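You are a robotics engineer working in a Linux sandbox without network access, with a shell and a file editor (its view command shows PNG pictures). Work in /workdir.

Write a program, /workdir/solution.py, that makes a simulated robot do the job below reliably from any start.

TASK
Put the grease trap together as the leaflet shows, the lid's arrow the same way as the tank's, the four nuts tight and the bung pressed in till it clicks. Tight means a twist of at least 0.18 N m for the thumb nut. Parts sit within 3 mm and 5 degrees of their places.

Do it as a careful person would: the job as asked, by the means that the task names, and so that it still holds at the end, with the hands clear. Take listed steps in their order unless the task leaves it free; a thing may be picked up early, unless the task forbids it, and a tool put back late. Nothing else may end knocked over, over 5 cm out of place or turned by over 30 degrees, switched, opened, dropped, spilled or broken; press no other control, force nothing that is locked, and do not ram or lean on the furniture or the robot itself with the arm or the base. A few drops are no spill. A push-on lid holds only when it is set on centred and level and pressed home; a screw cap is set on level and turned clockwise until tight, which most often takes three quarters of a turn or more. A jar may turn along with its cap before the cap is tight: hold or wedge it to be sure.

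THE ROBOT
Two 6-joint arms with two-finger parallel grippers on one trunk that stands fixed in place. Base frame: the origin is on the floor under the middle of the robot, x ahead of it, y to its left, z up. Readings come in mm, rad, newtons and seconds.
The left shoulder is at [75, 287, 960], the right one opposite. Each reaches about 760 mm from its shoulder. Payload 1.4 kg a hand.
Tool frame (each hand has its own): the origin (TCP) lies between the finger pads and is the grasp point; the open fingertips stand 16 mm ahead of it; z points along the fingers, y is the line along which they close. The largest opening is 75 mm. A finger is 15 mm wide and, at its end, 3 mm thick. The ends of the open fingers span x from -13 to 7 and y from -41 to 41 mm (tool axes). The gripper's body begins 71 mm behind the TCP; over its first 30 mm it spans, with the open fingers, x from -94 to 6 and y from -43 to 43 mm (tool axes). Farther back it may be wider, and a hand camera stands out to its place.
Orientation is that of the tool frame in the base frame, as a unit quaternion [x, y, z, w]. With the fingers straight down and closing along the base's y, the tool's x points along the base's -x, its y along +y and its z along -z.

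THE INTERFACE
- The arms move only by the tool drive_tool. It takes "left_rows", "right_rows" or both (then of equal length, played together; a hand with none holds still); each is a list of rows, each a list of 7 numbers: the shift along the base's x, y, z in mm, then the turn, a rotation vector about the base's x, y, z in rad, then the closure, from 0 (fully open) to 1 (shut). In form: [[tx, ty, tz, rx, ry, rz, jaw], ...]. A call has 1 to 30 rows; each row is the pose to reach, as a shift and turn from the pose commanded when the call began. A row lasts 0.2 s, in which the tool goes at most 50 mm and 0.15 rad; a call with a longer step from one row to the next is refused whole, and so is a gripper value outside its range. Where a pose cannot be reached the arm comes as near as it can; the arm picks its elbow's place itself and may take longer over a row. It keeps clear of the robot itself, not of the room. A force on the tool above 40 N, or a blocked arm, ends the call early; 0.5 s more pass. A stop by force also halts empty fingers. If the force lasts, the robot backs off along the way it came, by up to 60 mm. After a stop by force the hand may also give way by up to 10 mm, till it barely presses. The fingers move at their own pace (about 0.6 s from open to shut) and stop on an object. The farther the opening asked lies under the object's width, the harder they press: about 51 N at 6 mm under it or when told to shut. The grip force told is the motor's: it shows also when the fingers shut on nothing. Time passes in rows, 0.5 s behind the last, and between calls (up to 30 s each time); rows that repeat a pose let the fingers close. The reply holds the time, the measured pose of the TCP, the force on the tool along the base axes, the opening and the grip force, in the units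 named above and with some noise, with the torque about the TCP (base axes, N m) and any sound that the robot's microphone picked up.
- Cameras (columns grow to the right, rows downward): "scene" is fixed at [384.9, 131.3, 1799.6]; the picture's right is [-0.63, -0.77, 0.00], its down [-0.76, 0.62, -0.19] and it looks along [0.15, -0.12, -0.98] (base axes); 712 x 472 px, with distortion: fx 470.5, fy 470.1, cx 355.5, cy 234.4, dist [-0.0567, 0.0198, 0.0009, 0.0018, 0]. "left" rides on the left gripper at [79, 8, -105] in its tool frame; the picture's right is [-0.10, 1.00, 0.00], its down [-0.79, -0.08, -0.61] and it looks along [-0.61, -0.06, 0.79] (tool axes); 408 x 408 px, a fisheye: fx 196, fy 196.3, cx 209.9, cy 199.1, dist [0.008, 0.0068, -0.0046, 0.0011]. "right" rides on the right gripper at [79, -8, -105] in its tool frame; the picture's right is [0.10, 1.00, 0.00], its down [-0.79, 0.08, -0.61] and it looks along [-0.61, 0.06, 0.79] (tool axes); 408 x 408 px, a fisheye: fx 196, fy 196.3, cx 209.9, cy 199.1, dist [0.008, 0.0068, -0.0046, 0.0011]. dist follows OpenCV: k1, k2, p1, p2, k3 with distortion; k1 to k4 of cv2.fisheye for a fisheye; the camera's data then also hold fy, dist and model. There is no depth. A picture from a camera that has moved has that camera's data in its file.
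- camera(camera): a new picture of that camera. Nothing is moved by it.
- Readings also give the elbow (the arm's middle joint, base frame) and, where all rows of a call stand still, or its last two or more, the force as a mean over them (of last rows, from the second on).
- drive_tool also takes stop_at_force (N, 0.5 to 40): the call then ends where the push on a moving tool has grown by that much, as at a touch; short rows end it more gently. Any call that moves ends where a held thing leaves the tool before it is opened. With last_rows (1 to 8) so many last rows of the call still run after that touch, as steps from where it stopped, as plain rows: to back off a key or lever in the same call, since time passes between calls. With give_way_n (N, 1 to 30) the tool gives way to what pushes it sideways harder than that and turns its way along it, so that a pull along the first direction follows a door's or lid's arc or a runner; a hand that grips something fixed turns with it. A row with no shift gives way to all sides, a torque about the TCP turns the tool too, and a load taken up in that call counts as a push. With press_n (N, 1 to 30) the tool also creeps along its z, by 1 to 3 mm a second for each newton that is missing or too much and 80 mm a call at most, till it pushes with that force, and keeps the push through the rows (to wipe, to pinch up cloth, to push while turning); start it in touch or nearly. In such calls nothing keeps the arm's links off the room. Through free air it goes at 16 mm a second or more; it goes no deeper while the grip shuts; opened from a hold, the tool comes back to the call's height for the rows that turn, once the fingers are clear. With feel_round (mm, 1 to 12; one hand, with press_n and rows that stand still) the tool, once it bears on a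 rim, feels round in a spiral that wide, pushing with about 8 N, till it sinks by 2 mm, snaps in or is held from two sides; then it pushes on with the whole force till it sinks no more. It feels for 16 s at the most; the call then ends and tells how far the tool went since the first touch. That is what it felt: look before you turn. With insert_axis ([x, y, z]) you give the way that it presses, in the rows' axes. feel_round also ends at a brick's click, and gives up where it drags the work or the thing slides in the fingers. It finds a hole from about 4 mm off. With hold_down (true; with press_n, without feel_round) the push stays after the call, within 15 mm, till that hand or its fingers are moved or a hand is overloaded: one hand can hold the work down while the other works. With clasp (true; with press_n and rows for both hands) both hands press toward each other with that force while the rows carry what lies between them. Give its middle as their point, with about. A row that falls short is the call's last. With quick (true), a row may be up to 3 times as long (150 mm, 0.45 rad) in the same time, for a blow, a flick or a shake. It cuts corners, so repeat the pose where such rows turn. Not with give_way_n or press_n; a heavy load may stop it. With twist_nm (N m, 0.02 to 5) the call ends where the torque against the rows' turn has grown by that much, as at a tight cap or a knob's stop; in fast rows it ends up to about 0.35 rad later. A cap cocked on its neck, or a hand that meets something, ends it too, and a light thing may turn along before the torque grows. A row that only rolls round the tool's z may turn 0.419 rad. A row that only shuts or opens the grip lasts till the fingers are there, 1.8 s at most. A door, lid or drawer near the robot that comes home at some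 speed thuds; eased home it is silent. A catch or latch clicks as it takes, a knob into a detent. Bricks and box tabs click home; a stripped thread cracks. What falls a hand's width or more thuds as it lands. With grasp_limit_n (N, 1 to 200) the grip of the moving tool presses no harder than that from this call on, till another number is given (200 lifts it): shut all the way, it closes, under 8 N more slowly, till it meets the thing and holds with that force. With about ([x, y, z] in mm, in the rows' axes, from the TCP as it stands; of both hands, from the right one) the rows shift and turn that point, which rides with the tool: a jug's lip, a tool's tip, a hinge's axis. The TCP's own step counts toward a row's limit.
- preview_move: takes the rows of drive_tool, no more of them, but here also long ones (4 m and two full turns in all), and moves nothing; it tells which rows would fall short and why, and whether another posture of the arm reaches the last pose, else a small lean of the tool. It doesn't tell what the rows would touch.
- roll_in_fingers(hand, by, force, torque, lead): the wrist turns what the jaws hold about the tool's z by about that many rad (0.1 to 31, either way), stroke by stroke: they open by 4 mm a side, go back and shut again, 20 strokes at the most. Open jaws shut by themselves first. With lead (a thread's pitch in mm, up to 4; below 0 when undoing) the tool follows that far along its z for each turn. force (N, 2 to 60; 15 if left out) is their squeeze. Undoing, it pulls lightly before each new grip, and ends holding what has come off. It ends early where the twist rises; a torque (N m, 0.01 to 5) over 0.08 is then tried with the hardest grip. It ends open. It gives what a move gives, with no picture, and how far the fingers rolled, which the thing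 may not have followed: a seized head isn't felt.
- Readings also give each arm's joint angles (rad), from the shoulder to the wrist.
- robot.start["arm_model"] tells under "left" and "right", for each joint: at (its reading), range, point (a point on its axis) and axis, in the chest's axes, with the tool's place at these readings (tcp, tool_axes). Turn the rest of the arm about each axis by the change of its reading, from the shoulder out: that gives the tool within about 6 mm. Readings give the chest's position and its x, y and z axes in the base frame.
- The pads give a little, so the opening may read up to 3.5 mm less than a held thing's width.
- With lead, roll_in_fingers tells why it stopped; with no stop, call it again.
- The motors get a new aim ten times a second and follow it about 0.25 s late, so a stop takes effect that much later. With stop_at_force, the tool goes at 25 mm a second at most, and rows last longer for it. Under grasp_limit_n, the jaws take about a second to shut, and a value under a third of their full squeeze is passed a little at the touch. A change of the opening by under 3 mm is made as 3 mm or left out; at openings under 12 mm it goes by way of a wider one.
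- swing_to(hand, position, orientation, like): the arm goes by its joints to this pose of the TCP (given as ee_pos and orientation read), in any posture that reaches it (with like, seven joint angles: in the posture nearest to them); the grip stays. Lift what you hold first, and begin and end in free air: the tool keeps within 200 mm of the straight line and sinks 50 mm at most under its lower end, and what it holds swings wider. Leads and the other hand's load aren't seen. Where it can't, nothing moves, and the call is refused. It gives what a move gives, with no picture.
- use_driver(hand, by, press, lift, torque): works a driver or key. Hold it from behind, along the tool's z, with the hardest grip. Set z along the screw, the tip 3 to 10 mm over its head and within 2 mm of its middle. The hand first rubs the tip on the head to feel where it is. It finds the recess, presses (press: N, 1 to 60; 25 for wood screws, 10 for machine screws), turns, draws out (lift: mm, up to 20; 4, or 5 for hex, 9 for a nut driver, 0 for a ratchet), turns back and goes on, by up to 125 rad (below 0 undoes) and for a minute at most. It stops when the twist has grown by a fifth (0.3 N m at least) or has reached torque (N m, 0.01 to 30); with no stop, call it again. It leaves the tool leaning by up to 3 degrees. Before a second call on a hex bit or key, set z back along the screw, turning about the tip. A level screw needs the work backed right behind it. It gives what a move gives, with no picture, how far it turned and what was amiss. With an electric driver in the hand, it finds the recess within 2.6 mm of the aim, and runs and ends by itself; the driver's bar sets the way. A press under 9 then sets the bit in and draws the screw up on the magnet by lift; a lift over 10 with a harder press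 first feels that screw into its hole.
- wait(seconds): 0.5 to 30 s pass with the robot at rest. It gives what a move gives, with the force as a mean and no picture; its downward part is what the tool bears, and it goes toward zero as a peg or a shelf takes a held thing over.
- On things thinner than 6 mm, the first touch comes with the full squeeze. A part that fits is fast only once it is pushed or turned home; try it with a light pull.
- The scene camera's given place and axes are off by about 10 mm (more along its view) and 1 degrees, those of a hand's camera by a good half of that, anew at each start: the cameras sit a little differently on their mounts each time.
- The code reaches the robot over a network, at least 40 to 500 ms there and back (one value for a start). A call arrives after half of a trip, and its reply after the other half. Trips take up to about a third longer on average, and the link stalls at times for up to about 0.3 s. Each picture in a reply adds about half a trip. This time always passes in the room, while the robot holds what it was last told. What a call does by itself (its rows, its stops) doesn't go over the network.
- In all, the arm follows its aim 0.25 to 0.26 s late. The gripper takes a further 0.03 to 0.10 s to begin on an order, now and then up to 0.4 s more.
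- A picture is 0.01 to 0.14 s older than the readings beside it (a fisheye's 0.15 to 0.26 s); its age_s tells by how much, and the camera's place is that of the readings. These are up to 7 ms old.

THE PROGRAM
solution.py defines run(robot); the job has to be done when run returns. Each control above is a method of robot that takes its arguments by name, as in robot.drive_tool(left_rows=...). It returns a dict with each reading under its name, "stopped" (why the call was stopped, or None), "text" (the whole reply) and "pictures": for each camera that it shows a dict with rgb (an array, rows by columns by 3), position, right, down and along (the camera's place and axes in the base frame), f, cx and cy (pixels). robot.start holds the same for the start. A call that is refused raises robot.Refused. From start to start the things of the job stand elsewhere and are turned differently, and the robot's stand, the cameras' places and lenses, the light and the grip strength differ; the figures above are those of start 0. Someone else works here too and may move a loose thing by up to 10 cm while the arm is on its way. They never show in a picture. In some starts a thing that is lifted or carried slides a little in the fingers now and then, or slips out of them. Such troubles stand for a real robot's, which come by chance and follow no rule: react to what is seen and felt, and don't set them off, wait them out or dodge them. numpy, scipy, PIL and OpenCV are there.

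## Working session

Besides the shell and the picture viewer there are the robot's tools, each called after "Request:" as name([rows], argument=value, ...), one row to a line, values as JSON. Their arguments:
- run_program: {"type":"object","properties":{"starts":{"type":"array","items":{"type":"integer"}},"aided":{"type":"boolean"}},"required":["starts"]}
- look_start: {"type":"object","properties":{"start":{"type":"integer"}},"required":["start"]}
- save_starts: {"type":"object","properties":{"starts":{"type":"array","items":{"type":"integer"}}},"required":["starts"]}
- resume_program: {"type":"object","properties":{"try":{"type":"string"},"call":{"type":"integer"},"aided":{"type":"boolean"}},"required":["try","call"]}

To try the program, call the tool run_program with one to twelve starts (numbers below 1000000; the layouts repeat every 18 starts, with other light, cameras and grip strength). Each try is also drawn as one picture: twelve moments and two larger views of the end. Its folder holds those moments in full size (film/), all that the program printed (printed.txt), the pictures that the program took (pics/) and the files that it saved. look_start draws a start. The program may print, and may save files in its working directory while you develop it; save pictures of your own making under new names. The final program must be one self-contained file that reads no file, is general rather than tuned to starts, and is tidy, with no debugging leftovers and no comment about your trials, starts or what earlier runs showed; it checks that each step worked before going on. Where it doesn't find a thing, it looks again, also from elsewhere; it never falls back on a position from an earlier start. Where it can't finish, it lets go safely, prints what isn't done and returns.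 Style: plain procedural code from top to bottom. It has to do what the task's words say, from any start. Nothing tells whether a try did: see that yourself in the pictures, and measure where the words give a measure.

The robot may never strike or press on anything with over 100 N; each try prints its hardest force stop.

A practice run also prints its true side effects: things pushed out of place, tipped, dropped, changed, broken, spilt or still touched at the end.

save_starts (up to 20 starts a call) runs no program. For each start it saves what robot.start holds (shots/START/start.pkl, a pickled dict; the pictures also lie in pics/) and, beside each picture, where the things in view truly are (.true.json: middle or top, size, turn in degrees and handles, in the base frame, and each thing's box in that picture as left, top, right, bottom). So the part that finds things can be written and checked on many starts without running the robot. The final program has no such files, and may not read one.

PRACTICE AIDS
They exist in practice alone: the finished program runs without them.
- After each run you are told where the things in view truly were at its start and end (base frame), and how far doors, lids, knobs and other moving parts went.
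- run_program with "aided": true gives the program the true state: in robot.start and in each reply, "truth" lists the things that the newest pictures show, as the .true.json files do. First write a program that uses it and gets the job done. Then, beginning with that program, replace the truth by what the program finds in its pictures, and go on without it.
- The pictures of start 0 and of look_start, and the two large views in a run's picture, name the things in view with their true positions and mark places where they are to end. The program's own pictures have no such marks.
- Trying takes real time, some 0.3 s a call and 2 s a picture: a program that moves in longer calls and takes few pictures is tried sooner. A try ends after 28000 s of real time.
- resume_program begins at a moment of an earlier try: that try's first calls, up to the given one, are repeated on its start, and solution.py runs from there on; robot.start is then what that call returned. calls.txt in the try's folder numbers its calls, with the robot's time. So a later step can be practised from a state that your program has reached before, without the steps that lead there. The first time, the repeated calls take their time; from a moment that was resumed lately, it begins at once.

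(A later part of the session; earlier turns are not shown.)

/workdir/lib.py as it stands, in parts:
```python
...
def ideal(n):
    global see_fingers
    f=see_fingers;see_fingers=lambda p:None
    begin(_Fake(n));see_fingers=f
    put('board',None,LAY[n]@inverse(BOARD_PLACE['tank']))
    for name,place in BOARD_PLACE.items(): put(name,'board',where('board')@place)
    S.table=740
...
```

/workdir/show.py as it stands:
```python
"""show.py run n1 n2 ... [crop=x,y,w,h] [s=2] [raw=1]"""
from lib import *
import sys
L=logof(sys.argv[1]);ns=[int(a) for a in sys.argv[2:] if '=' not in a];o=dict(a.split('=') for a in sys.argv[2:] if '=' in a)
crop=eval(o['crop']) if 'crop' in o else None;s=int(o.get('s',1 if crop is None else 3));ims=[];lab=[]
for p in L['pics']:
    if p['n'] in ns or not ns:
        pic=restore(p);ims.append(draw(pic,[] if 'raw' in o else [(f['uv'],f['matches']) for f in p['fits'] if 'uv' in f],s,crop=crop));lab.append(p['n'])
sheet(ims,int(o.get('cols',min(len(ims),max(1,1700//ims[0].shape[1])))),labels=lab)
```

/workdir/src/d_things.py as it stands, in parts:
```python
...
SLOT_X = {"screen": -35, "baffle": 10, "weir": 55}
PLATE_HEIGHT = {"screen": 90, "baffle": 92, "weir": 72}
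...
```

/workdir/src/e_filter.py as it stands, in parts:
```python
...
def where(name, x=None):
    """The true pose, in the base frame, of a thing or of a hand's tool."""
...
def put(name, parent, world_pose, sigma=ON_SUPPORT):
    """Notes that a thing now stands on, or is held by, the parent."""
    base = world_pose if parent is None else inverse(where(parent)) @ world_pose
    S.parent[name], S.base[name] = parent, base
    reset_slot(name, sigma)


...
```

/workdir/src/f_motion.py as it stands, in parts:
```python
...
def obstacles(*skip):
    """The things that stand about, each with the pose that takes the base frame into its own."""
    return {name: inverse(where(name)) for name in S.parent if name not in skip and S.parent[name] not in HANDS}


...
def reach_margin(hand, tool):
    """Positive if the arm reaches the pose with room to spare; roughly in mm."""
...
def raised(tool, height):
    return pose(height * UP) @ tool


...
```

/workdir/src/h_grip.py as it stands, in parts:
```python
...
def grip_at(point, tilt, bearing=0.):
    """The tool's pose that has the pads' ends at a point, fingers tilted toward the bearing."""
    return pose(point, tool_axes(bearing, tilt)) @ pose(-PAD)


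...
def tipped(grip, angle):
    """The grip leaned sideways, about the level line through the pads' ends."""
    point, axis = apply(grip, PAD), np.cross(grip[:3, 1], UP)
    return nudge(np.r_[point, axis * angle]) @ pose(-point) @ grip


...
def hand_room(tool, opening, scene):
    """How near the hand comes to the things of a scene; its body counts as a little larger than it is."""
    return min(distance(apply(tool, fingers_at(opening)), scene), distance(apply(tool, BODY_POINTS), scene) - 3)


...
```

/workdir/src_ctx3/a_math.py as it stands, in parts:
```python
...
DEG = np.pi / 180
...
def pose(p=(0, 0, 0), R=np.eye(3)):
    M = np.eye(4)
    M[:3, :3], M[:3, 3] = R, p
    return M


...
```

```bash
cd /workdir; cat > lg.sh <<'EOF'
#!/bin/bash
# lg.sh run from to [pattern-to-drop]
awk -v a=$2 -v b=$3 '{n=substr($1,2)+0} n>=a && n<=b' /workdir/runs/$1*/dev.txt | grep -v "${4:-  see}" | sed 's/np.float64//g; s/array//g; s/  */ /g' | cut -c1-${W:-210}
EOF
chmod +x lg.sh; ./lg.sh 028_start14 5 60 "guess\|nut\|bung\|pipe\|see left board True\|see left tank True"; echo; ./lg.sh 028_start6 56 100
```

```text
[6] see left tank False 155 0.68 [0. 0. 0. 0. 0. 0.]
[6] see left screen True 69 0.83 [ 0.9 -0.4 -0.2 0.3 0. -0.1]
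[8] crept 5.31
[10] see left tank False 156 0.66 [0. 0. 0. 0. 0. 0.]
[10] see left screen True 78 0.82 [ 0.5 0.4 -0.6 0.1 0. 0. ]
[14] truth screen [289.3 26.5 0. ] yaw 0.00 tilt 0 | belief [291.2 23.9 -0. ] yaw -0.4 tilt 0.1
[16] see left screen True 65 0.66 [-0.8 2.5 -1.2 -0.4 -0.2 0.3]
[21] crept 3.82
[23] see left screen True 76 0.69 [ 0.2 0.3 -1.7 -0.2 -0.1 -0.1]
[27] closed in [ 5.5 5.4 2.8 1.4 -0.8 0. ]
[27] TROUBLE screen the fingers do not get round the screen
[27] == trouble screen t=36 real=21
[29] plan screen -37.56 left -24.00 [ 0. -30. 70.] 40.00 leave reach/room [163, 150] 2.00
[31] see left tank False 154 0.68 [0. 0. 0. 0. 0. 0.]
[31] see left screen True 20 0.87 [-1.6 -0.6 0.4 -0.2 -0. 0. ]
[31] TROUBLE screen the screen has moved
[31] == trouble screen t=43 real=26
[33] plan screen 4.99 left -3.00 [ 0. 15. 77.] 40.00 leave reach/room [174, 139] 9.70
[35] see left screen True 79 0.75 [-2.6 0.7 -0.8 -0.1 0.5 -0.5]
[35] TROUBLE screen the screen has moved
[35] == trouble screen t=52 real=31
[37] plan screen -28.11 left -24.00 [ 0. 15. 77.] 40.00 leave reach/room [173, 139] 9.70
[39] see left tank False 154 0.68 [0. 0. 0. 0. 0. 0.]
[39] see left screen True 73 0.70 [ 0.2 -0.9 0.7 -0.2 0.3 0.1]
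[41] see left tank False 153 0.67 [0. 0. 0. 0. 0. 0.]
[41] see left screen True 79 0.72 [-0.7 0.1 -1. -0. 0.1 -0.1]
[42] truth screen [287.1 26.1 0. ] yaw 0.00 tilt 4 | belief [286. 22.7 -0.3] yaw 179.3 tilt 0.9
[44] see left screen True 81 0.73 [-1.4 0.1 0.7 -0.1 0.3 -0.1]
[44] see left left True 85 0.91 [-0. -0. -0. 0. -0.1 -0. ]
[49] see left screen True 77 0.75 [-0.8 0. -0.6 0.1 0.2 -0. ]
[49] see left left True 85 0.91 [-0. -0. -0. 0. -0.1 -0. ]
[49] closed in [ 0.6 1.3 0.7 -0.5 -0. 0.3]
[50] shut F [ 2.4 -0.2 0. ] T [24. 27. -3.] open 10.00 grip 9.70 lag [ -4. -17.2 2. 0.8 -5.7 16.4]
[51] !! stopped in row 7 (left hand): the held thing left the tool; the commanded pose is now the measured one
[51] TROUBLE screen the left arm was stopped: stopped in row 7 (left hand): the held thing left the tool; the commanded pose is now the measured one
[51] == trouble screen t=76 real=42
[53] !! stopped in row 5 (left hand): the held thing left the tool; the commanded pose is now the measured one
[53] TROUBLE screen the left arm was stopped: stopped in row 5 (left hand): the held thing left the tool; the commanded pose is now the measured one
[53] == trouble screen t=80 real=45
[57] see left screen False 66 0.41 [0. 0. 0. 0. 0. 0.]
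[57] see left screen True 56 0.75 [ 2.5 0.8 0. -0. 0.1 -1.7]
[58] == done clearing the hands t=93 real=49
[58] end real=49

[58] truth screen [300. -40.8 0. ] yaw -19.00 tilt 0 | belief [301.1 -42.5 0.6] yaw -19.1 tilt 0.4
[67] closed in [-0.5 0. -0.3 0.1 -0.2 0.1]
[68] shut F [-3.1 0.7 1.4] T [2. 5. 2.] open 2.40 grip 49.80 lag [-3.8 13.2 -4.3 -6.4 1.6 -5.9]
[69] lifted F [ 4.6 -0.5 -2.1] T [-3. -6. -3.] open 2.40 grip 49.90 lag [ 1.3 -22.4 6.8 2.5 -0.6 -3. ]
[70] load screen (132, (0.83), (35.4), ([-0.1, -0.1, 0. , -0.1, -0. , 0. ])) (130, (0.82), (34.7), ([-0.1, -0.3, -0.4, -0.7, -0.1, 0. ]))
[70] truth screen [295.9 -53.2 25. ] yaw -19.00 tilt 1 | belief [297.3 -55.1 25. ] yaw -19.1 tilt 1.6
[70] == took screen t=99 real=59
[73] load screen (129, (0.72), (22.2), ([-0.3, 0. , -0.2, 0.1, 0.1, -0.2])) (128, (0.79), (26.1), ([-0.4, 3.1, 0.4, 0.4, 0.3, -0.3]))
[73] SLID
[73] truth screen [-37.8 -7.1 142. ] yaw 0.00 tilt 5 | belief [-37.8 -5.3 143.3] yaw -0.1 tilt 5.2
[75] load screen (129, (0.82), (25.9), ([-0.1, -1.5, -0.9, -0.5, 0.1, -0.1])) (130, (0.82), (31.3), ([-0.1, -2.2, -1.4, -1.3, 0.1, -0.1]))
[75] SLID
[75] truth screen [-37.1 -8.3 122. ] yaw 0.00 tilt 5 | belief [-36.1 -7. 121.2] yaw 0.1 tilt 3.9
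[80] load screen (130, (0.74), (24.6), ([-0.1, 0.2, -0.4, -0.4, 0.1, -0.1])) (128, (0.82), (28.5), ([-0.2, 4. , 0.5, 0.7, 0.1, -0.2]))
[80] SLID
[80] truth screen [-34.9 -3.7 126. ] yaw 0.00 tilt 7 | belief [-34.9 1.5 126.6] yaw -0.3 tilt 6.4
[84] load screen (128, (0.82), (30.0), ([-0.1, -0.9, -1. , -0.7, -0. , -0. ])) (129, (0.81), (31.2), ([-0.1, -1.4, -1.6, -1.5, 0. , -0.1]))
[84] truth screen [-36.4 -5.4 127. ] yaw 0.00 tilt 7 | belief [-35.4 -0.9 127.2] yaw -0.2 tilt 6.2
[86] load screen (82, (0.8), (19.1), ([-0.1, 0.2, -0.1, 0.4, -0.1, -0.1])) (80, (0.81), (19.1), ([-0. , -1.3, -0.9, -0.2, -0.1, -0.1]))
[86] truth screen [-35.2 -0.5 85. ] yaw 0.00 tilt 2 | belief [-34.8 3.3 84.6] yaw -0.5 tilt 0.9
[86] in slot 66 4.02 0.57 F [0. 0.8 0.7] T [-2. 0. -2.] open 2.40 grip 50.10 lag [ -4.1 13.3 5.8 12.3 -10. -3.7]
[86] TROUBLE screen the screen does not slide into its slot
[86] == trouble screen t=123 real=74
[90] load screen (128, (0.83), (30.8), ([-0.1, -0.9, -1.1, -0.8, 0. , -0. ])) (127, (0.83), (32.9), ([-0.1, -1.4, -1.9, -1.9, 0. , -0. ]))
[90] SLID
[90] truth screen [-34.2 -9. 138. ] yaw 1.00 tilt 6 | belief [-33.7 -4.5 136.1] yaw 0.3 tilt 2.9
[92] load screen (127, (0.83), (31.4), ([-0.1, 0.1, -0.3, -0.2, 0. , -0.1])) (128, (0.82), (31.2), ([-0.1, 0.2, -0.8, -0.5, 0. , -0.1]))
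[92] truth screen [-33.9 -8. 119. ] yaw 1.00 tilt 7 | belief [-34.1 -3.7 117.4] yaw 0.3 tilt 4.8
[95] load screen (129, (0.82), (31.5), ([-0. , -0.1, -0.5, -0.5, -0. , -0. ])) (128, (0.82), (31.5), ([-0. , -0.2, -0.8, -1. , -0. , -0. ]))
[95] truth screen [-35.6 -6.6 128. ] yaw 0.00 tilt 9 | belief [-35.2 -1.6 127.1] yaw 0.1 tilt 6.0
[97] load screen (80, (0.83), (20.2), ([ 0. , 0.1, 0.2, 0.5, -0.1, -0.1])) (82, (0.83), (20.6), ([ 0.1, -1.2, 0.2, 0.6, -0.1, -0.1]))
[97] truth screen [-35.4 -1.5 87. ] yaw 0.00 tilt 3 | belief [-34.4 2.9 85.3] yaw -0.4 tilt 0.6
[97] in slot 66 3.37 1.33 F [0.9 0.7 0.6] T [-5. -2. 1.] open 2.40 grip 50.10 lag [-3. 12. 15.3 -0.8 -9.4 -1.8]
[99] load screen (46, (0.82), (10.5), ([-0.2, -0.4, 1.8, 1.1, -0.1, -0.1])) (45, (0.83), (10.9), ([-0.1, -1.3, 2.5, 1.3, -0. , -0.1]))
[99] truth screen [-36.1 -0.3 63. ] yaw 0.00 tilt 3 | belief [-35.9 4.9 60.5] yaw 0.0 tilt 1.4
[99] in slot 30 6.07 12.54 F [ 0.9 -0.2 5.2] T [-16. 40. -5.] open 2.40 grip 50.00 lag [ 3.4 28.7 25.7 -12. -9.4 -5.1]
[99] TROUBLE screen the screen does not slide into its slot
[99] == trouble screen t=142 real=88
```

```bash
cd /workdir; cat > s24.py <<'EOF'
exec(open('lib.py').read())
np.set_printoptions(precision=0,suppress=True,linewidth=200)
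for n in (14,2,8):
  for name,gone in (('screen',()),('weir',('screen','baffle'))):
    ideal(n)
    for g in gone: put(g,'tank',where('tank')@pose((SLOT_X[g],0,18)))
    W=where(name);sc=obstacles(name);G=where('tank')@pose((SLOT_X[name],0,18));H=PLATE_HEIGHT[name]
    print('start',n,name,'  cells: least lean / room / fall')
    for y,d in ((-15,15),(-30,15),(-42,15),(-52,15),(-52,28)):
        row=[]
        for t in range(25,71,5):
            g=grip_at((0,y,H-d),t*DEG,90*DEG)
            for lean in range(0,-31,-1):
                T=W@tipped(g,lean*DEG)
                if min(reach_margin('left',T),reach_margin('left',raised(T,20))+3)>=0: break
            fall=next((h for h in range(0,120,3) if hand_room(raised(G@g,h),14,sc)>3),99)
            row.append('%2d:%3d/%3d/%2d'%(t,-lean,hand_room(T,22-.6*lean,sc),fall))
        print('  y',y,'d',d,*row)
EOF
python3 s24.py; python3 show.py 028_start14 6 31 crop=170,30,170,170 s=5 raw=1
```

```text
start 14 screen   cells: least lean / room / fall
  y -15 d 15 25: 29/ 10/ 0 30: 27/ 11/ 0 35: 24/ 12/ 0 40: 22/  5/ 0 45: 20/ -5/ 0 50: 18/ -6/ 0 55: 16/ -7/ 3 60: 14/ -7/ 6 65: 12/ -6/12 70:  9/ -7/15
  y -30 d 15 25: 27/ 11/ 0 30: 25/ 13/ 0 35: 23/ 13/ 3 40: 20/  6/ 6 45: 18/  4/ 9 50: 16/ -4/12 55: 14/ -5/12 60: 12/ -5/15 65: 10/ -4/18 70:  8/ -3/21
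  y -42 d 15 25: 26/ 11/18 30: 23/ 13/18 35: 21/ 14/21 40: 19/ 14/21 45: 17/  6/21 50: 15/  4/21 55: 13/  0/21 60: 12/  0/21 65: 10/ -1/24 70:  7/ -3/24
  y -52 d 15 25: 25/ 12/30 30: 22/ 14/30 35: 20/ 15/30 40: 18/ 15/30 45: 16/ 15/30 50: 15/  8/30 55: 13/  9/30 60: 11/  9/30 65:  9/  8/27 70:  7/  6/27
  y -52 d 28 25: 24/  8/42 30: 22/  9/42 35: 20/ 10/42 40: 18/ 10/42 45: 16/  6/42 50: 14/  8/42 55: 12/  7/42 60: 11/  4/42 65:  9/  1/39 70:  6/ -1/42
start 14 weir   cells: least lean / room / fall
  y -15 d 15 25: 17/ 11/ 0 30: 14/  2/ 0 35: 11/ -5/ 0 40:  8/ -7/ 6 45:  6/-10/ 9 50:  3/-18/18 55:  0/-19/21 60:  0/-27/24 65:  0/-28/30 70:  0/-30/33
  y -30 d 15 25: 15/ 13/ 9 30: 12/  3/18 35:  9/  0/21 40:  7/ -4/24 45:  4/ -7/27 50:  1/ -7/30 55:  0/-12/30 60:  0/-12/33 65:  0/-13/36 70:  0/-15/39
  y -42 d 15 25: 13/ 14/36 30: 11/ 10/36 35:  8/  4/39 40:  6/  0/39 45:  3/  0/39 50:  1/ -1/39 55:  0/  0/39 60:  0/  0/39 65:  0/ -4/42 70:  0/ -5/42
  y -52 d 15 25: 12/ 17/48 30: 10/ 11/48 35:  7/  9/48 40:  5/  6/48 45:  2/  6/48 50:  0/  7/48 55:  0/  4/48 60:  0/  0/48 65:  0/ -6/45 70:  0/ -5/45
  y -52 d 28 25: 12/  7/60 30:  9/  5/60 35:  7/  2/60 40:  4/  3/60 45:  2/  2/60 50:  0/ -1/60 55:  0/ -7/60 60:  0/ -6/60 65:  0/ -7/57 70:  0/-13/60
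start 2 screen   cells: least lean / room / fall
  y -15 d 15 25: 27/ 11/ 0 30: 24/ 13/ 0 35: 21/ 14/ 0 40: 19/  6/ 0 45: 16/ -3/ 0 50: 14/ -5/ 0 55: 11/ -7/ 3 60:  9/ -7/ 6 65:  6/ -6/12 70:  2/ -6/15
  y -30 d 15 25: 25/ 12/ 0 30: 22/ 14/ 0 35: 19/ 16/ 3 40: 17/  7/ 6 45: 15/  4/ 9 50: 12/ -4/12 55: 10/ -4/12 60:  7/ -6/15 65:  5/ -6/18 70:  1/ -7/21
  y -42 d 15 25: 23/ 14/18 30: 20/ 15/18 35: 18/ 16/21 40: 16/ 15/21 45: 13/  6/21 50: 11/  6/21 55:  9/  0/21 60:  6/  0/21 65:  4/ -1/24 70:  0/ -3/24
  y -52 d 15 25: 22/ 14/30 30: 19/ 15/30 35: 17/ 17/30 40: 15/ 16/30 45: 13/ 16/30 50: 10/  8/30 55:  8/  9/30 60:  6/  9/30 65:  3/  8/27 70:  0/  6/27
  y -52 d 28 25: 21/ 10/42 30: 18/ 12/42 35: 16/ 13/42 40: 14/ 13/42 45: 12/  6/42 50: 10/  8/42 55:  8/  9/42 60:  5/  6/42 65:  3/  3/39 70:  0/  1/42
start 2 weir   cells: least lean / room / fall
  y -15 d 15 25: 14/ 13/ 0 30: 11/  3/ 0 35:  8/ -6/ 0 40:  5/ -8/ 6 45:  2/-10/ 9 50:  0/-17/18 55:  0/-19/21 60:  0/-27/24 65:  0/-28/30 70:  0/-30/33
  y -30 d 15 25: 12/ 14/ 9 30:  9/  4/18 35:  6/  1/21 40:  3/ -4/24 45:  0/ -5/27 50:  0/ -6/30 55:  0/-12/30 60:  0/-12/33 65:  0/-13/36 70:  0/-15/39
  y -42 d 15 25: 11/ 15/36 30:  8/ 12/36 35:  5/  4/39 40:  2/  0/39 45:  0/  0/39 50:  0/ -1/39 55:  0/  0/39 60:  0/  0/39 65:  0/ -4/42 70:  0/ -5/42
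  y -52 d 15 25:  9/ 17/48 30:  7/ 12/48 35:  4/ 10/48 40:  1/  6/48 45:  0/  6/48 50:  0/  7/48 55:  0/  4/48 60:  0/  0/48 65:  0/ -6/45 70:  0/ -5/45
  y -52 d 28 25:  9/  9/60 30:  6/  7/60 35:  3/  2/60 40:  1/  3/60 45:  0/  3/60 50:  0/ -1/60 55:  0/ -7/60 60:  0/ -6/60 65:  0/ -7/57 70:  0/-13/60
start 8 screen   cells: least lean / room / fall
  y -15 d 15 25: 24/ 13/ 0 30: 20/ 15/ 0 35: 16/ 17/ 0 40: 12/ 10/ 0 45:  8/  0/ 0 50:  4/ -7/ 0 55:  0/ -7/ 3 60:  0/ -7/ 6 65:  0/ -7/12 70:  0/ -7/15
  y -30 d 15 25: 21/ 15/ 0 30: 17/ 16/ 0 35: 14/ 18/ 3 40: 10/ 11/ 6 45:  6/  4/ 9 50:  2/  0/12 55:  0/ -4/12 60:  0/ -7/15 65:  0/ -7/18 70:  0/ -7/21
  y -42 d 15 25: 19/ 16/18 30: 15/ 18/18 35: 12/ 19/21 40:  8/ 15/21 45:  4/ 10/21 50:  0/  7/21 55:  0/  0/21 60:  0/  0/21 65:  0/ -1/24 70:  0/ -3/24
  y -52 d 15 25: 18/ 17/30 30: 14/ 18/30 35: 10/ 21/30 40:  7/ 21/30 45:  3/ 16/30 50:  0/ 11/30 55:  0/  9/30 60:  0/  9/30 65:  0/  8/27 70:  0/  6/27
  y -52 d 28 25: 17/ 11/42 30: 13/ 14/42 35:  9/ 17/42 40:  6/ 14/42 45:  2/  8/42 50:  0/  8/42 55:  0/  9/42 60:  0/  9/42 65:  0/  4/39 70:  0/  1/42
start 8 weir   cells: least lean / room / fall
  y -15 d 15 25: 12/ 14/ 0 30:  7/  5/ 0 35:  3/ -4/ 0 40:  0/ -5/ 6 45:  0/-10/ 9 50:  0/-17/18 55:  0/-19/21 60:  0/-27/24 65:  0/-28/30 70:  0/-30/33
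  y -30 d 15 25:  9/ 16/ 9 30:  5/  6/18 35:  0/  3/21 40:  0/ -4/24 45:  0/ -5/27 50:  0/ -6/30 55:  0/-12/30 60:  0/-12/33 65:  0/-13/36 70:  0/-15/39
  y -42 d 15 25:  7/ 17/36 30:  3/ 12/36 35:  0/  4/39 40:  0/  1/39 45:  0/  0/39 50:  0/ -1/39 55:  0/  0/39 60:  0/  0/39 65:  0/ -4/42 70:  0/ -5/42
  y -52 d 15 25:  5/ 18/48 30:  1/ 15/48 35:  0/ 12/48 40:  0/  6/48 45:  0/  6/48 50:  0/  7/48 55:  0/  4/48 60:  0/  0/48 65:  0/ -6/45 70:  0/ -5/45
  y -52 d 28 25:  4/ 12/60 30:  0/  9/60 35:  0/  2/60 40:  0/  3/60 45:  0/  3/60 50:  0/ -1/60 55:  0/ -7/60 60:  0/ -6/60 65:  0/ -7/57 70:  0/-13/60
```

View /workdir/v/a.png

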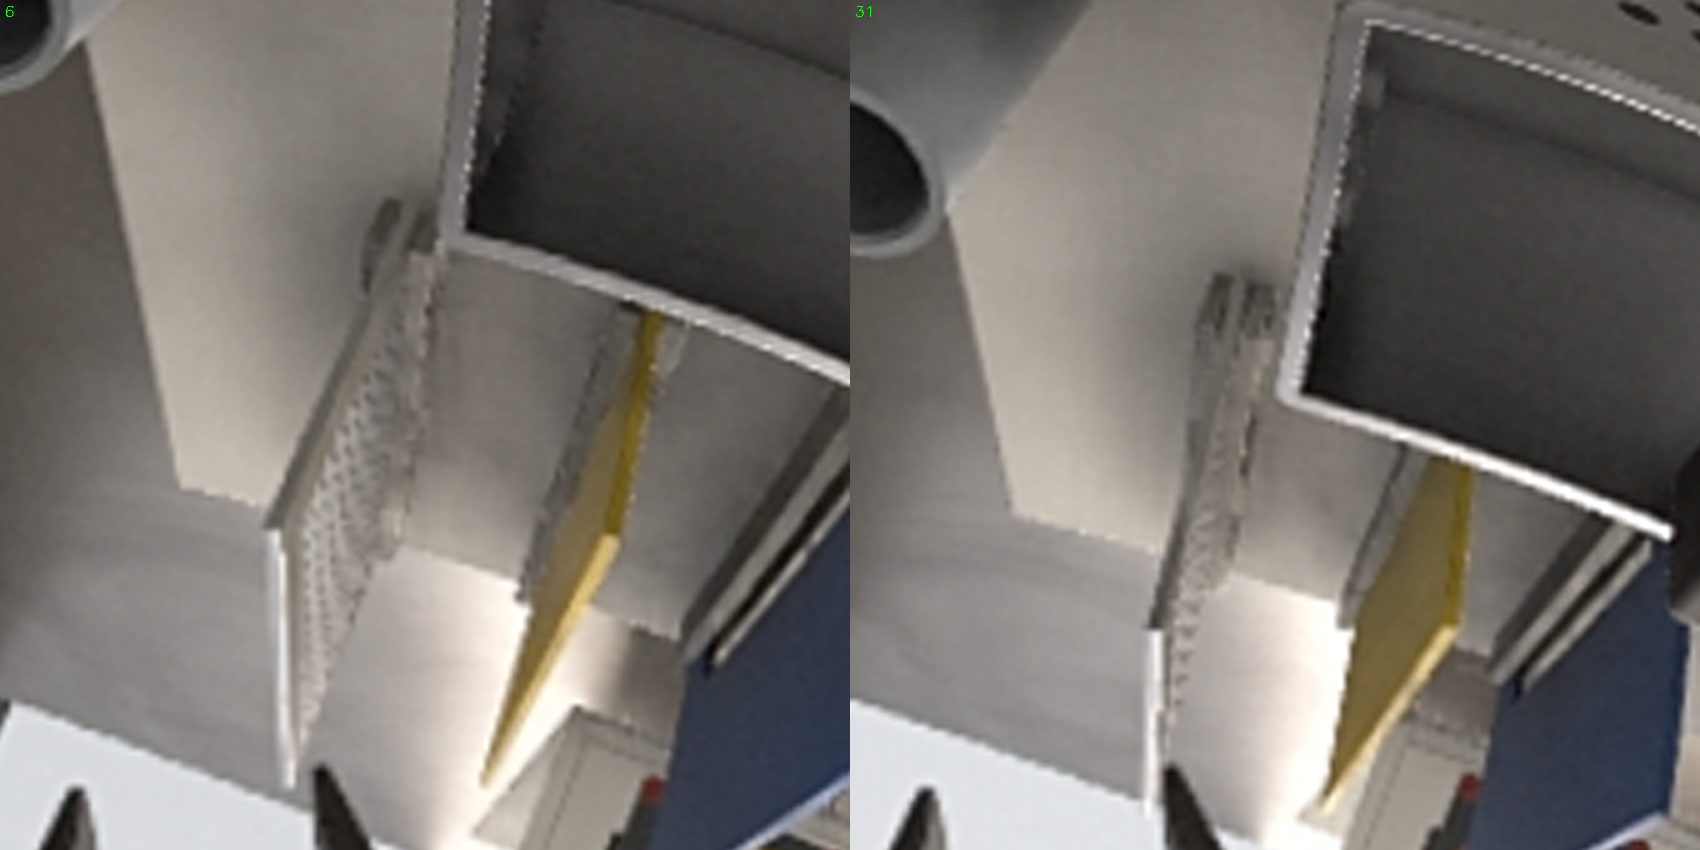

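```bash
cd /workdir && wc -l src/*.py
```

```text
   74 src/a_math.py
  103 src/b_shapes.py
  164 src/c_vision.py
  183 src/d_things.py
  213 src/e_filter.py
  216 src/f_motion.py
  200 src/g_survey.py
  284 src/h_grip.py
  370 src/i_steps.py
 1807 total
```

```bash
cd /workdir && cat src/h_grip.py
```

```text
# ---------------------------------------------------------------- taking and leaving

ALL_ROUND, BOTH_WAYS = np.arange(0, 360, 15) * DEG, (0, np.pi)
PAD = np.array([2., 0, 10])  # the middle of the pads' ends, in the tool's frame
HARDEST = 200
# For each thing: the opening to take it, its width in the fingers, the opening to leave it, its height above the pads.
JAWS = {"strainer": (66, 51.5, 57, 22), "pipe": (44, 26.5, 35, 26), "lid": (34, 15, 34, 30), "bung": (36, 16, 30, 25),
        **{name: (22, 4, 14, 40) for name in SLOT_X}, **{nut: (42, 27, 42, 25) for nut in NUTS}}


def grip_at(point, tilt, bearing=0.):
    """The tool's pose that has the pads' ends at a point, fingers tilted toward the bearing."""
    return pose(point, tool_axes(bearing, tilt)) @ pose(-PAD)


def grip_above(height, tilt, bearing=0.):
    """The grip on an upright round thing that keeps the fingertips just above a height."""
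    return grip_at((0, 0, height + 4.8 * np.cos(tilt) + 5.4 * np.sin(tilt)), tilt, bearing)


def tipped(grip, angle):
    """The grip leaned sideways, about the level line through the pads' ends."""
    point, axis = apply(grip, PAD), np.cross(grip[:3, 1], UP)
    return nudge(np.r_[point, axis * angle]) @ pose(-point) @ grip


def backed(tool, height):
    """The tool drawn back along its fingers, in the upright plane between them, till it stands so much higher."""
    ahead = unit(np.cross(tool[:3, 1], UP))
    return pose(height * (UP + ahead * (ahead @ tool[:3, 2]) / min(tool[2, 2], -.7))) @ tool


def hand_room(tool, opening, scene):
    """How near the hand comes to the things of a scene; its body counts as a little larger than it is."""
    return min(distance(apply(tool, fingers_at(opening)), scene), distance(apply(tool, BODY_POINTS), scene) - 3)


def ease(hand, tool, opening, scene, rise):
    """How well the hand gets to a pose from above; negative if it hardly does."""
    reach = min(reach_margin(hand, tool), reach_margin(hand, raised(tool, rise)) + 3)
    if reach < -10:
        return reach - 100
    room = min(hand_room(raised(tool, height), opening, scene) for height in (0, 25, 60))
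    q = true_joints(hand, tool)[0]
    return (.35 * min(reach, 22) + 3 * min(reach - 1, 0) + 4 * min(room - 4, 0) + .15 * min(room, 20)
            - 2 * abs(q[4] - np.pi / 2) - abs(q[5]))


def opening_for(name, lean=0.):
    return JAWS[name][2] if S.parent[name] == "tank" and name != "lid" else JAWS[name][0] + .6 * abs(lean) / DEG


def choose_grip(name, styles, turns, goal, rise, leans=(0,)):
    """Picks the hand and the style of grip that suit both where the thing is and where it is to go.

    Gives the score, the hand, the lean for taking, and the tool's pose on the thing for taking and leaving."""
    scene, start, end = obstacles(name), where(name), where("tank") @ goal
    options = []
    for hand in HANDS:
        for style, cost in styles:
            grips = [pose(R=rot_z(turn)) @ style for turn in turns]
            leave = max((ease(hand, end @ grip, JAWS[name][2], scene, rise), k) for k, grip in enumerate(grips))
            take = (-200, 0, 0)
            for lean in sorted(leans, key=abs):
                if leave[0] > -60 and take[0] < 10 - 1.5 * abs(lean) / DEG:
                    take = max(take, *[(ease(hand, start @ tipped(grip, lean), opening_for(name, lean), scene, 20)
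                                        - 1.5 * abs(lean) / DEG, k, lean) for k, grip in enumerate(grips)])
            options.append((take[0] + leave[0] - cost, hand, take[2], grips[take[1]], grips[leave[1]]))
    plan = max(options, key=lambda option: option[0])
    log("plan", name, float(plan[0]), plan[1], float(plan[2] / DEG), apply(plan[3], PAD), np.arccos(-plan[3][2, 2]) / DEG, "leave reach/room", [round(reach_margin(plan[1], raised(end @ plan[4], h))) for h in (0, rise)], round(hand_room(end @ plan[4], JAWS[name][2], scene), 1))  #dev
    return plan


def park(hand):
    bearing = .5 * SIDE[hand]
    travel(hand, pose(shoulder(hand) + rot_z(bearing) @ (250, 0, 60), tool_axes(bearing, 0)))


def use(hand):
    """Takes the other hand out of the way and lets this one get its bearings."""
    other = HANDS[hand == "left"]
    if S.working != hand and (S.working or np.linalg.norm((where(other)[:3, 3] - where("tank")[:3, 3])[:2]) < 520):
        park(other)
    S.working = hand
    if hand not in S.oriented:
        for k, spot in enumerate([(-40 * SIDE[hand], -130, 290), (40, -60, 240)]):
            spot = apply(where("tank"), spot)
            tool = pose(spot, tool_axes(heading(spot - shoulder(hand)) - .5 * k * SIDE[hand], 25 * DEG))
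            travel(hand, leaned_into_reach(hand, tool), FULL_OPENING)
            picture = snapshot(hand)
            see_kit(picture)
            for name in S.parent:
                see(picture, name, least=.62)
            see_fingers(picture)
            find(picture, "tank")
        S.oriented.append(hand)


def in_fingers(hand, name):
    return S.jaw[hand] > .99 and abs(S.opening[hand] - JAWS[name][1]) < 3.2


def see_load(picture):
    """Checks that the carried thing lies in the fingers as before, and notes it if it has slid."""
    name, before = held_by(picture["camera"]), S.cov.copy()
    still = try_fit(picture, name)[0]
    loosen(name, (2, .1, 2, .1 * DEG, 2.5 * DEG, .1 * DEG), inverse(local_pose(name)) @ pose(PAD))
    loosen(name, (0, 0, min(9, SHAPES[name]["edges"][:, 2].max() / 5), 0, 0, 0))
    slid, seen, H = try_fit(picture, name)
    log("  load", name, *[(f["count"], round(f["match"], 2), round(f["score"], 1), between(seen, f["pose"]) * (1, 1, 1, 57, 57, 57)) for f in (still, slid) if f])  #dev
    if slid and slid["match"] > .6 and slid["score"] > (still["score"] if still else 0) + 1.5:
        log("  SLID")  #dev
        absorb(picture["camera"], name, slid, seen, H)
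    else:
        S.cov = before


def watch(hand, *names):
    """Looks at the tank, which a touch may have shifted, at the named things, and at what the hand carries."""
    loosen("tank", (.4, .4, 0, 0, 0, .1 * DEG))
    found = look(hand, "tank", *names)
    name = held_by(hand)
    if name and not in_fingers(hand, name):
        raise Trouble(f"the {name} has left the fingers")
    if name:
        see_load(S.picture)
        tell(name)  #dev
    return found


def confirm(hand, name):
    """Makes sure that a thing is where it is thought to be, before the hand closes in on it."""
    picture = snapshot(hand)
    if not see(picture, "board", least=GOOD_MATCH):
        see_kit(picture)
    if name != "tank":
        see(picture, "tank", least=GOOD_MATCH)
    before = where(name)
    if name == "tank" and S.parent["lid"] == "tank" and see(picture, "lid", least=GOOD_MATCH):
        see(picture, "tank")
    elif not find(picture, name):
        seek(hand, name)
        raise Trouble(f"the {name} was not where it was thought to be")
    if np.linalg.norm(between(before, where(name)) * (1, 1, 1, 0, 0, 60 * (name in FULL_TURN))) > 20:
        raise Trouble(f"the {name} has moved")


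def close_in(hand, name, grip, opening, hover):
    """Brings the open fingers round a thing, to a tool pose given in its frame."""
    use(hand)
    travel(hand, leaned_into_reach(hand, raised(backed(where(name) @ grip, hover), 30)), opening)
    confirm(hand, name)
    move(hand, backed(where(name) @ grip, hover), 10)
    confirm(hand, name)
    settle(hand, backed(where(name) @ grip, hover), 1.5, 4)
    tell(name) if name != "tank" else 0  #dev
    move(hand, where(name) @ grip, 8)
    for _ in range(2):
        look(hand, "board", *{"tank", name})
        if (np.array(miss(hand, where(name) @ grip, PAD)) < (1.2, 1.8, .025)).all():
            break
        settle(hand, where(name) @ grip, 1, 1.5, point=PAD)
    log("closed in", between(where(name) @ grip, where(hand)) * (1, 1, 1, 57, 57, 57))  #dev
    if max(miss(hand, where(name) @ grip, PAD)) > 6:
        raise Trouble(f"the fingers do not get round the {name}")


def take(name, styles, turns, goal, rise, leans=(0,)):
    """Grips a thing, unless it is held already, lifts it a little and notes how it lies between the fingers."""
    if S.parent[name] in HANDS:
        return S.parent[name]
    score, hand, lean, grip, leave = choose_grip(name, styles, turns, goal, rise, leans)
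    if score < -100:
        raise Trouble(f"no hand reaches both the {name} and its place")
    close_in(hand, name, tipped(grip, lean), opening_for(name, lean), JAWS[name][3])
    lies = inverse(where(hand)) @ where(name) @ tipped(grip, lean)
    set_jaws(hand, 0, 9 if lean else HARDEST)
    log("shut", *rd(hand))  #dev
    if S.parent[name] == "board":
        S.source[name] = where(name)
    lies = pose(lies[:3, 3] * (1, 0, 1), rot_y(turn_vector(lies[:3, :3])[1]))
    put(name, hand, where(hand) @ lies @ inverse(leave), np.zeros(6))
    loosen(name, (.7, .3, .7, .5 * DEG, (4 if lean else .7) * DEG, .5 * DEG), leave @ pose(PAD))
    lifted = raised(where(hand), 20)
    drive(hand, commands_along(hand, line(where(hand), lifted, 6) + line(lifted, backed(lifted, 12), 6)))
    if lean:
        set_jaws(hand, 0, HARDEST)
    log("lifted", *rd(hand))  #dev
    if not in_fingers(hand, name):
        raise Trouble(f"the {name} is not in the fingers")
    look(hand, "board", name)
    see_load(S.picture)
    tell(name)  #dev
    checkpoint("took " + name)  #dev
    return hand


def tool_for(name, place):
    """The tool's pose that has the carried thing at a place in the tank's frame."""
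    return where("tank") @ place @ inverse(local_pose(name))


def off(name, place):
    """How far a thing is from a place in the tank's frame: level, in height, and in tilt."""
    gap = between(where("tank") @ place, where(name))
    return np.hypot(gap[0], gap[1]), gap[2], np.hypot(gap[3], gap[4])


def carry(hand, name, place):
    """Carries the thing to a place in the tank's frame and makes sure that the tank is still there."""
    travel(hand, leaned_into_reach(hand, tool_for(name, place)))
    confirm(hand, "tank")


def line_up(hand, name, place, level, angle, *names):
    """Lowers the carried thing to a place and corrects it by sight."""
    watch(hand, *names)
    guide(hand, name, [place], 7)
    for _ in range(4):
        watch(hand, *names)
        aim, point = tool_for(name, place), local_pose(name)[:3, 3]
        if (np.array(miss(hand, aim, point)) <= (1.2 * level, 3.5, 1.2 * angle)).all():
            break
        settle(hand, aim, level, 3, angle, point)


def guide(hand, name, places, step=5):
    """Leads the carried thing through places in the tank's frame."""
    poses = [where(hand)]
    for place in places:
        poses += line(poses[-1], tool_for(name, place), step)
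    drive(hand, commands_along(hand, poses[1:]))


def pressing(hand, poses, forces, spots):
    """Joint commands that follow the poses and push at a spot of each with a force (N)."""
    return [q + arm_jacobian(hand, q, spot)[:3].T @ force / 1000 / STIFFNESS
            for q, force, spot in zip(commands_along(hand, poses), forces, spots)]


def jiggle(hand, name, place, spot, force, size, turn=0., rows=28):
    """Presses a spot of the carried thing down and rubs it to and fro about its place, to find a hole."""
    tool, at = tool_for(name, place), apply(where("tank") @ place, spot)
    t = np.arange(1, rows + 1)
    fade, angle = np.minimum(1, (rows - t) / 3), RANDOM.uniform(0, 7) + .27 * t
    shifts = np.c_[np.cos(angle), np.sin(angle), 0 * t] * (size * fade * np.sin(t * np.pi / 4))[:, None]
    poses = [pose(at + shift, rot_z(yaw)) @ pose(-at) @ tool for shift, yaw in zip(shifts, turn * fade * np.sin(.6 * t))]
    ways = unit(np.diff(shifts, axis=0, prepend=0))
    drive(hand, pressing(hand, poses, force * (.3 * ways - UP), at + shifts))


def let_go(hand, opening, rise):
    """Eases off whatever push there is, opens the fingers and draws the hand up."""
    tool = where(hand)
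    drive(hand, [wanted_joints(hand, tool)] * 3, [S.jaw[hand], closure(opening), closure(opening)])
    move(hand, leaned_into_reach(hand, raised(tool, rise)), 7)


def leave_thing(hand, name, goal, rise=35, level=2.5, height=4.5):
    """Lets go of the thing in or on the tank and checks that it sits in its place."""
    put(name, "tank", where(name), (.8, .8, 1.2, .7 * DEG, .7 * DEG, .7 * DEG))
    let_go(hand, JAWS[name][2], rise)
    found = watch(hand, *({"lid", name} if S.parent["lid"] == "tank" else {name}))[name]
    tell(name)  #dev
    log("left", found, np.array(off(name, goal)) * (1, 1, 57))  #dev
    if found is False or (np.array(off(name, goal)) > (level, height, 4 * DEG)).any():
        raise Trouble(f"the {name} does not sit in its place")


def recover():
    """Brings the working hand into a safe state after a step went wrong."""
    hand = S.working
    name = held_by(hand)
    if name and not in_fingers(hand, name):
        last = where(name)
        put(name, "board", pose((*last[:2, 3], ground(last[:3, 3])), rot_z(heading(last[:3, 0]))))
        let_go(hand, max(JAWS[name][2], 20), 50)
        seek(hand, name)
    elif name:
        move(hand, leaned_into_reach(hand, raised(where(hand), 20)), 7)
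    elif hand:
        let_go(hand, S.opening[hand] + 12 * (S.jaw[hand] > .99), 50)
```

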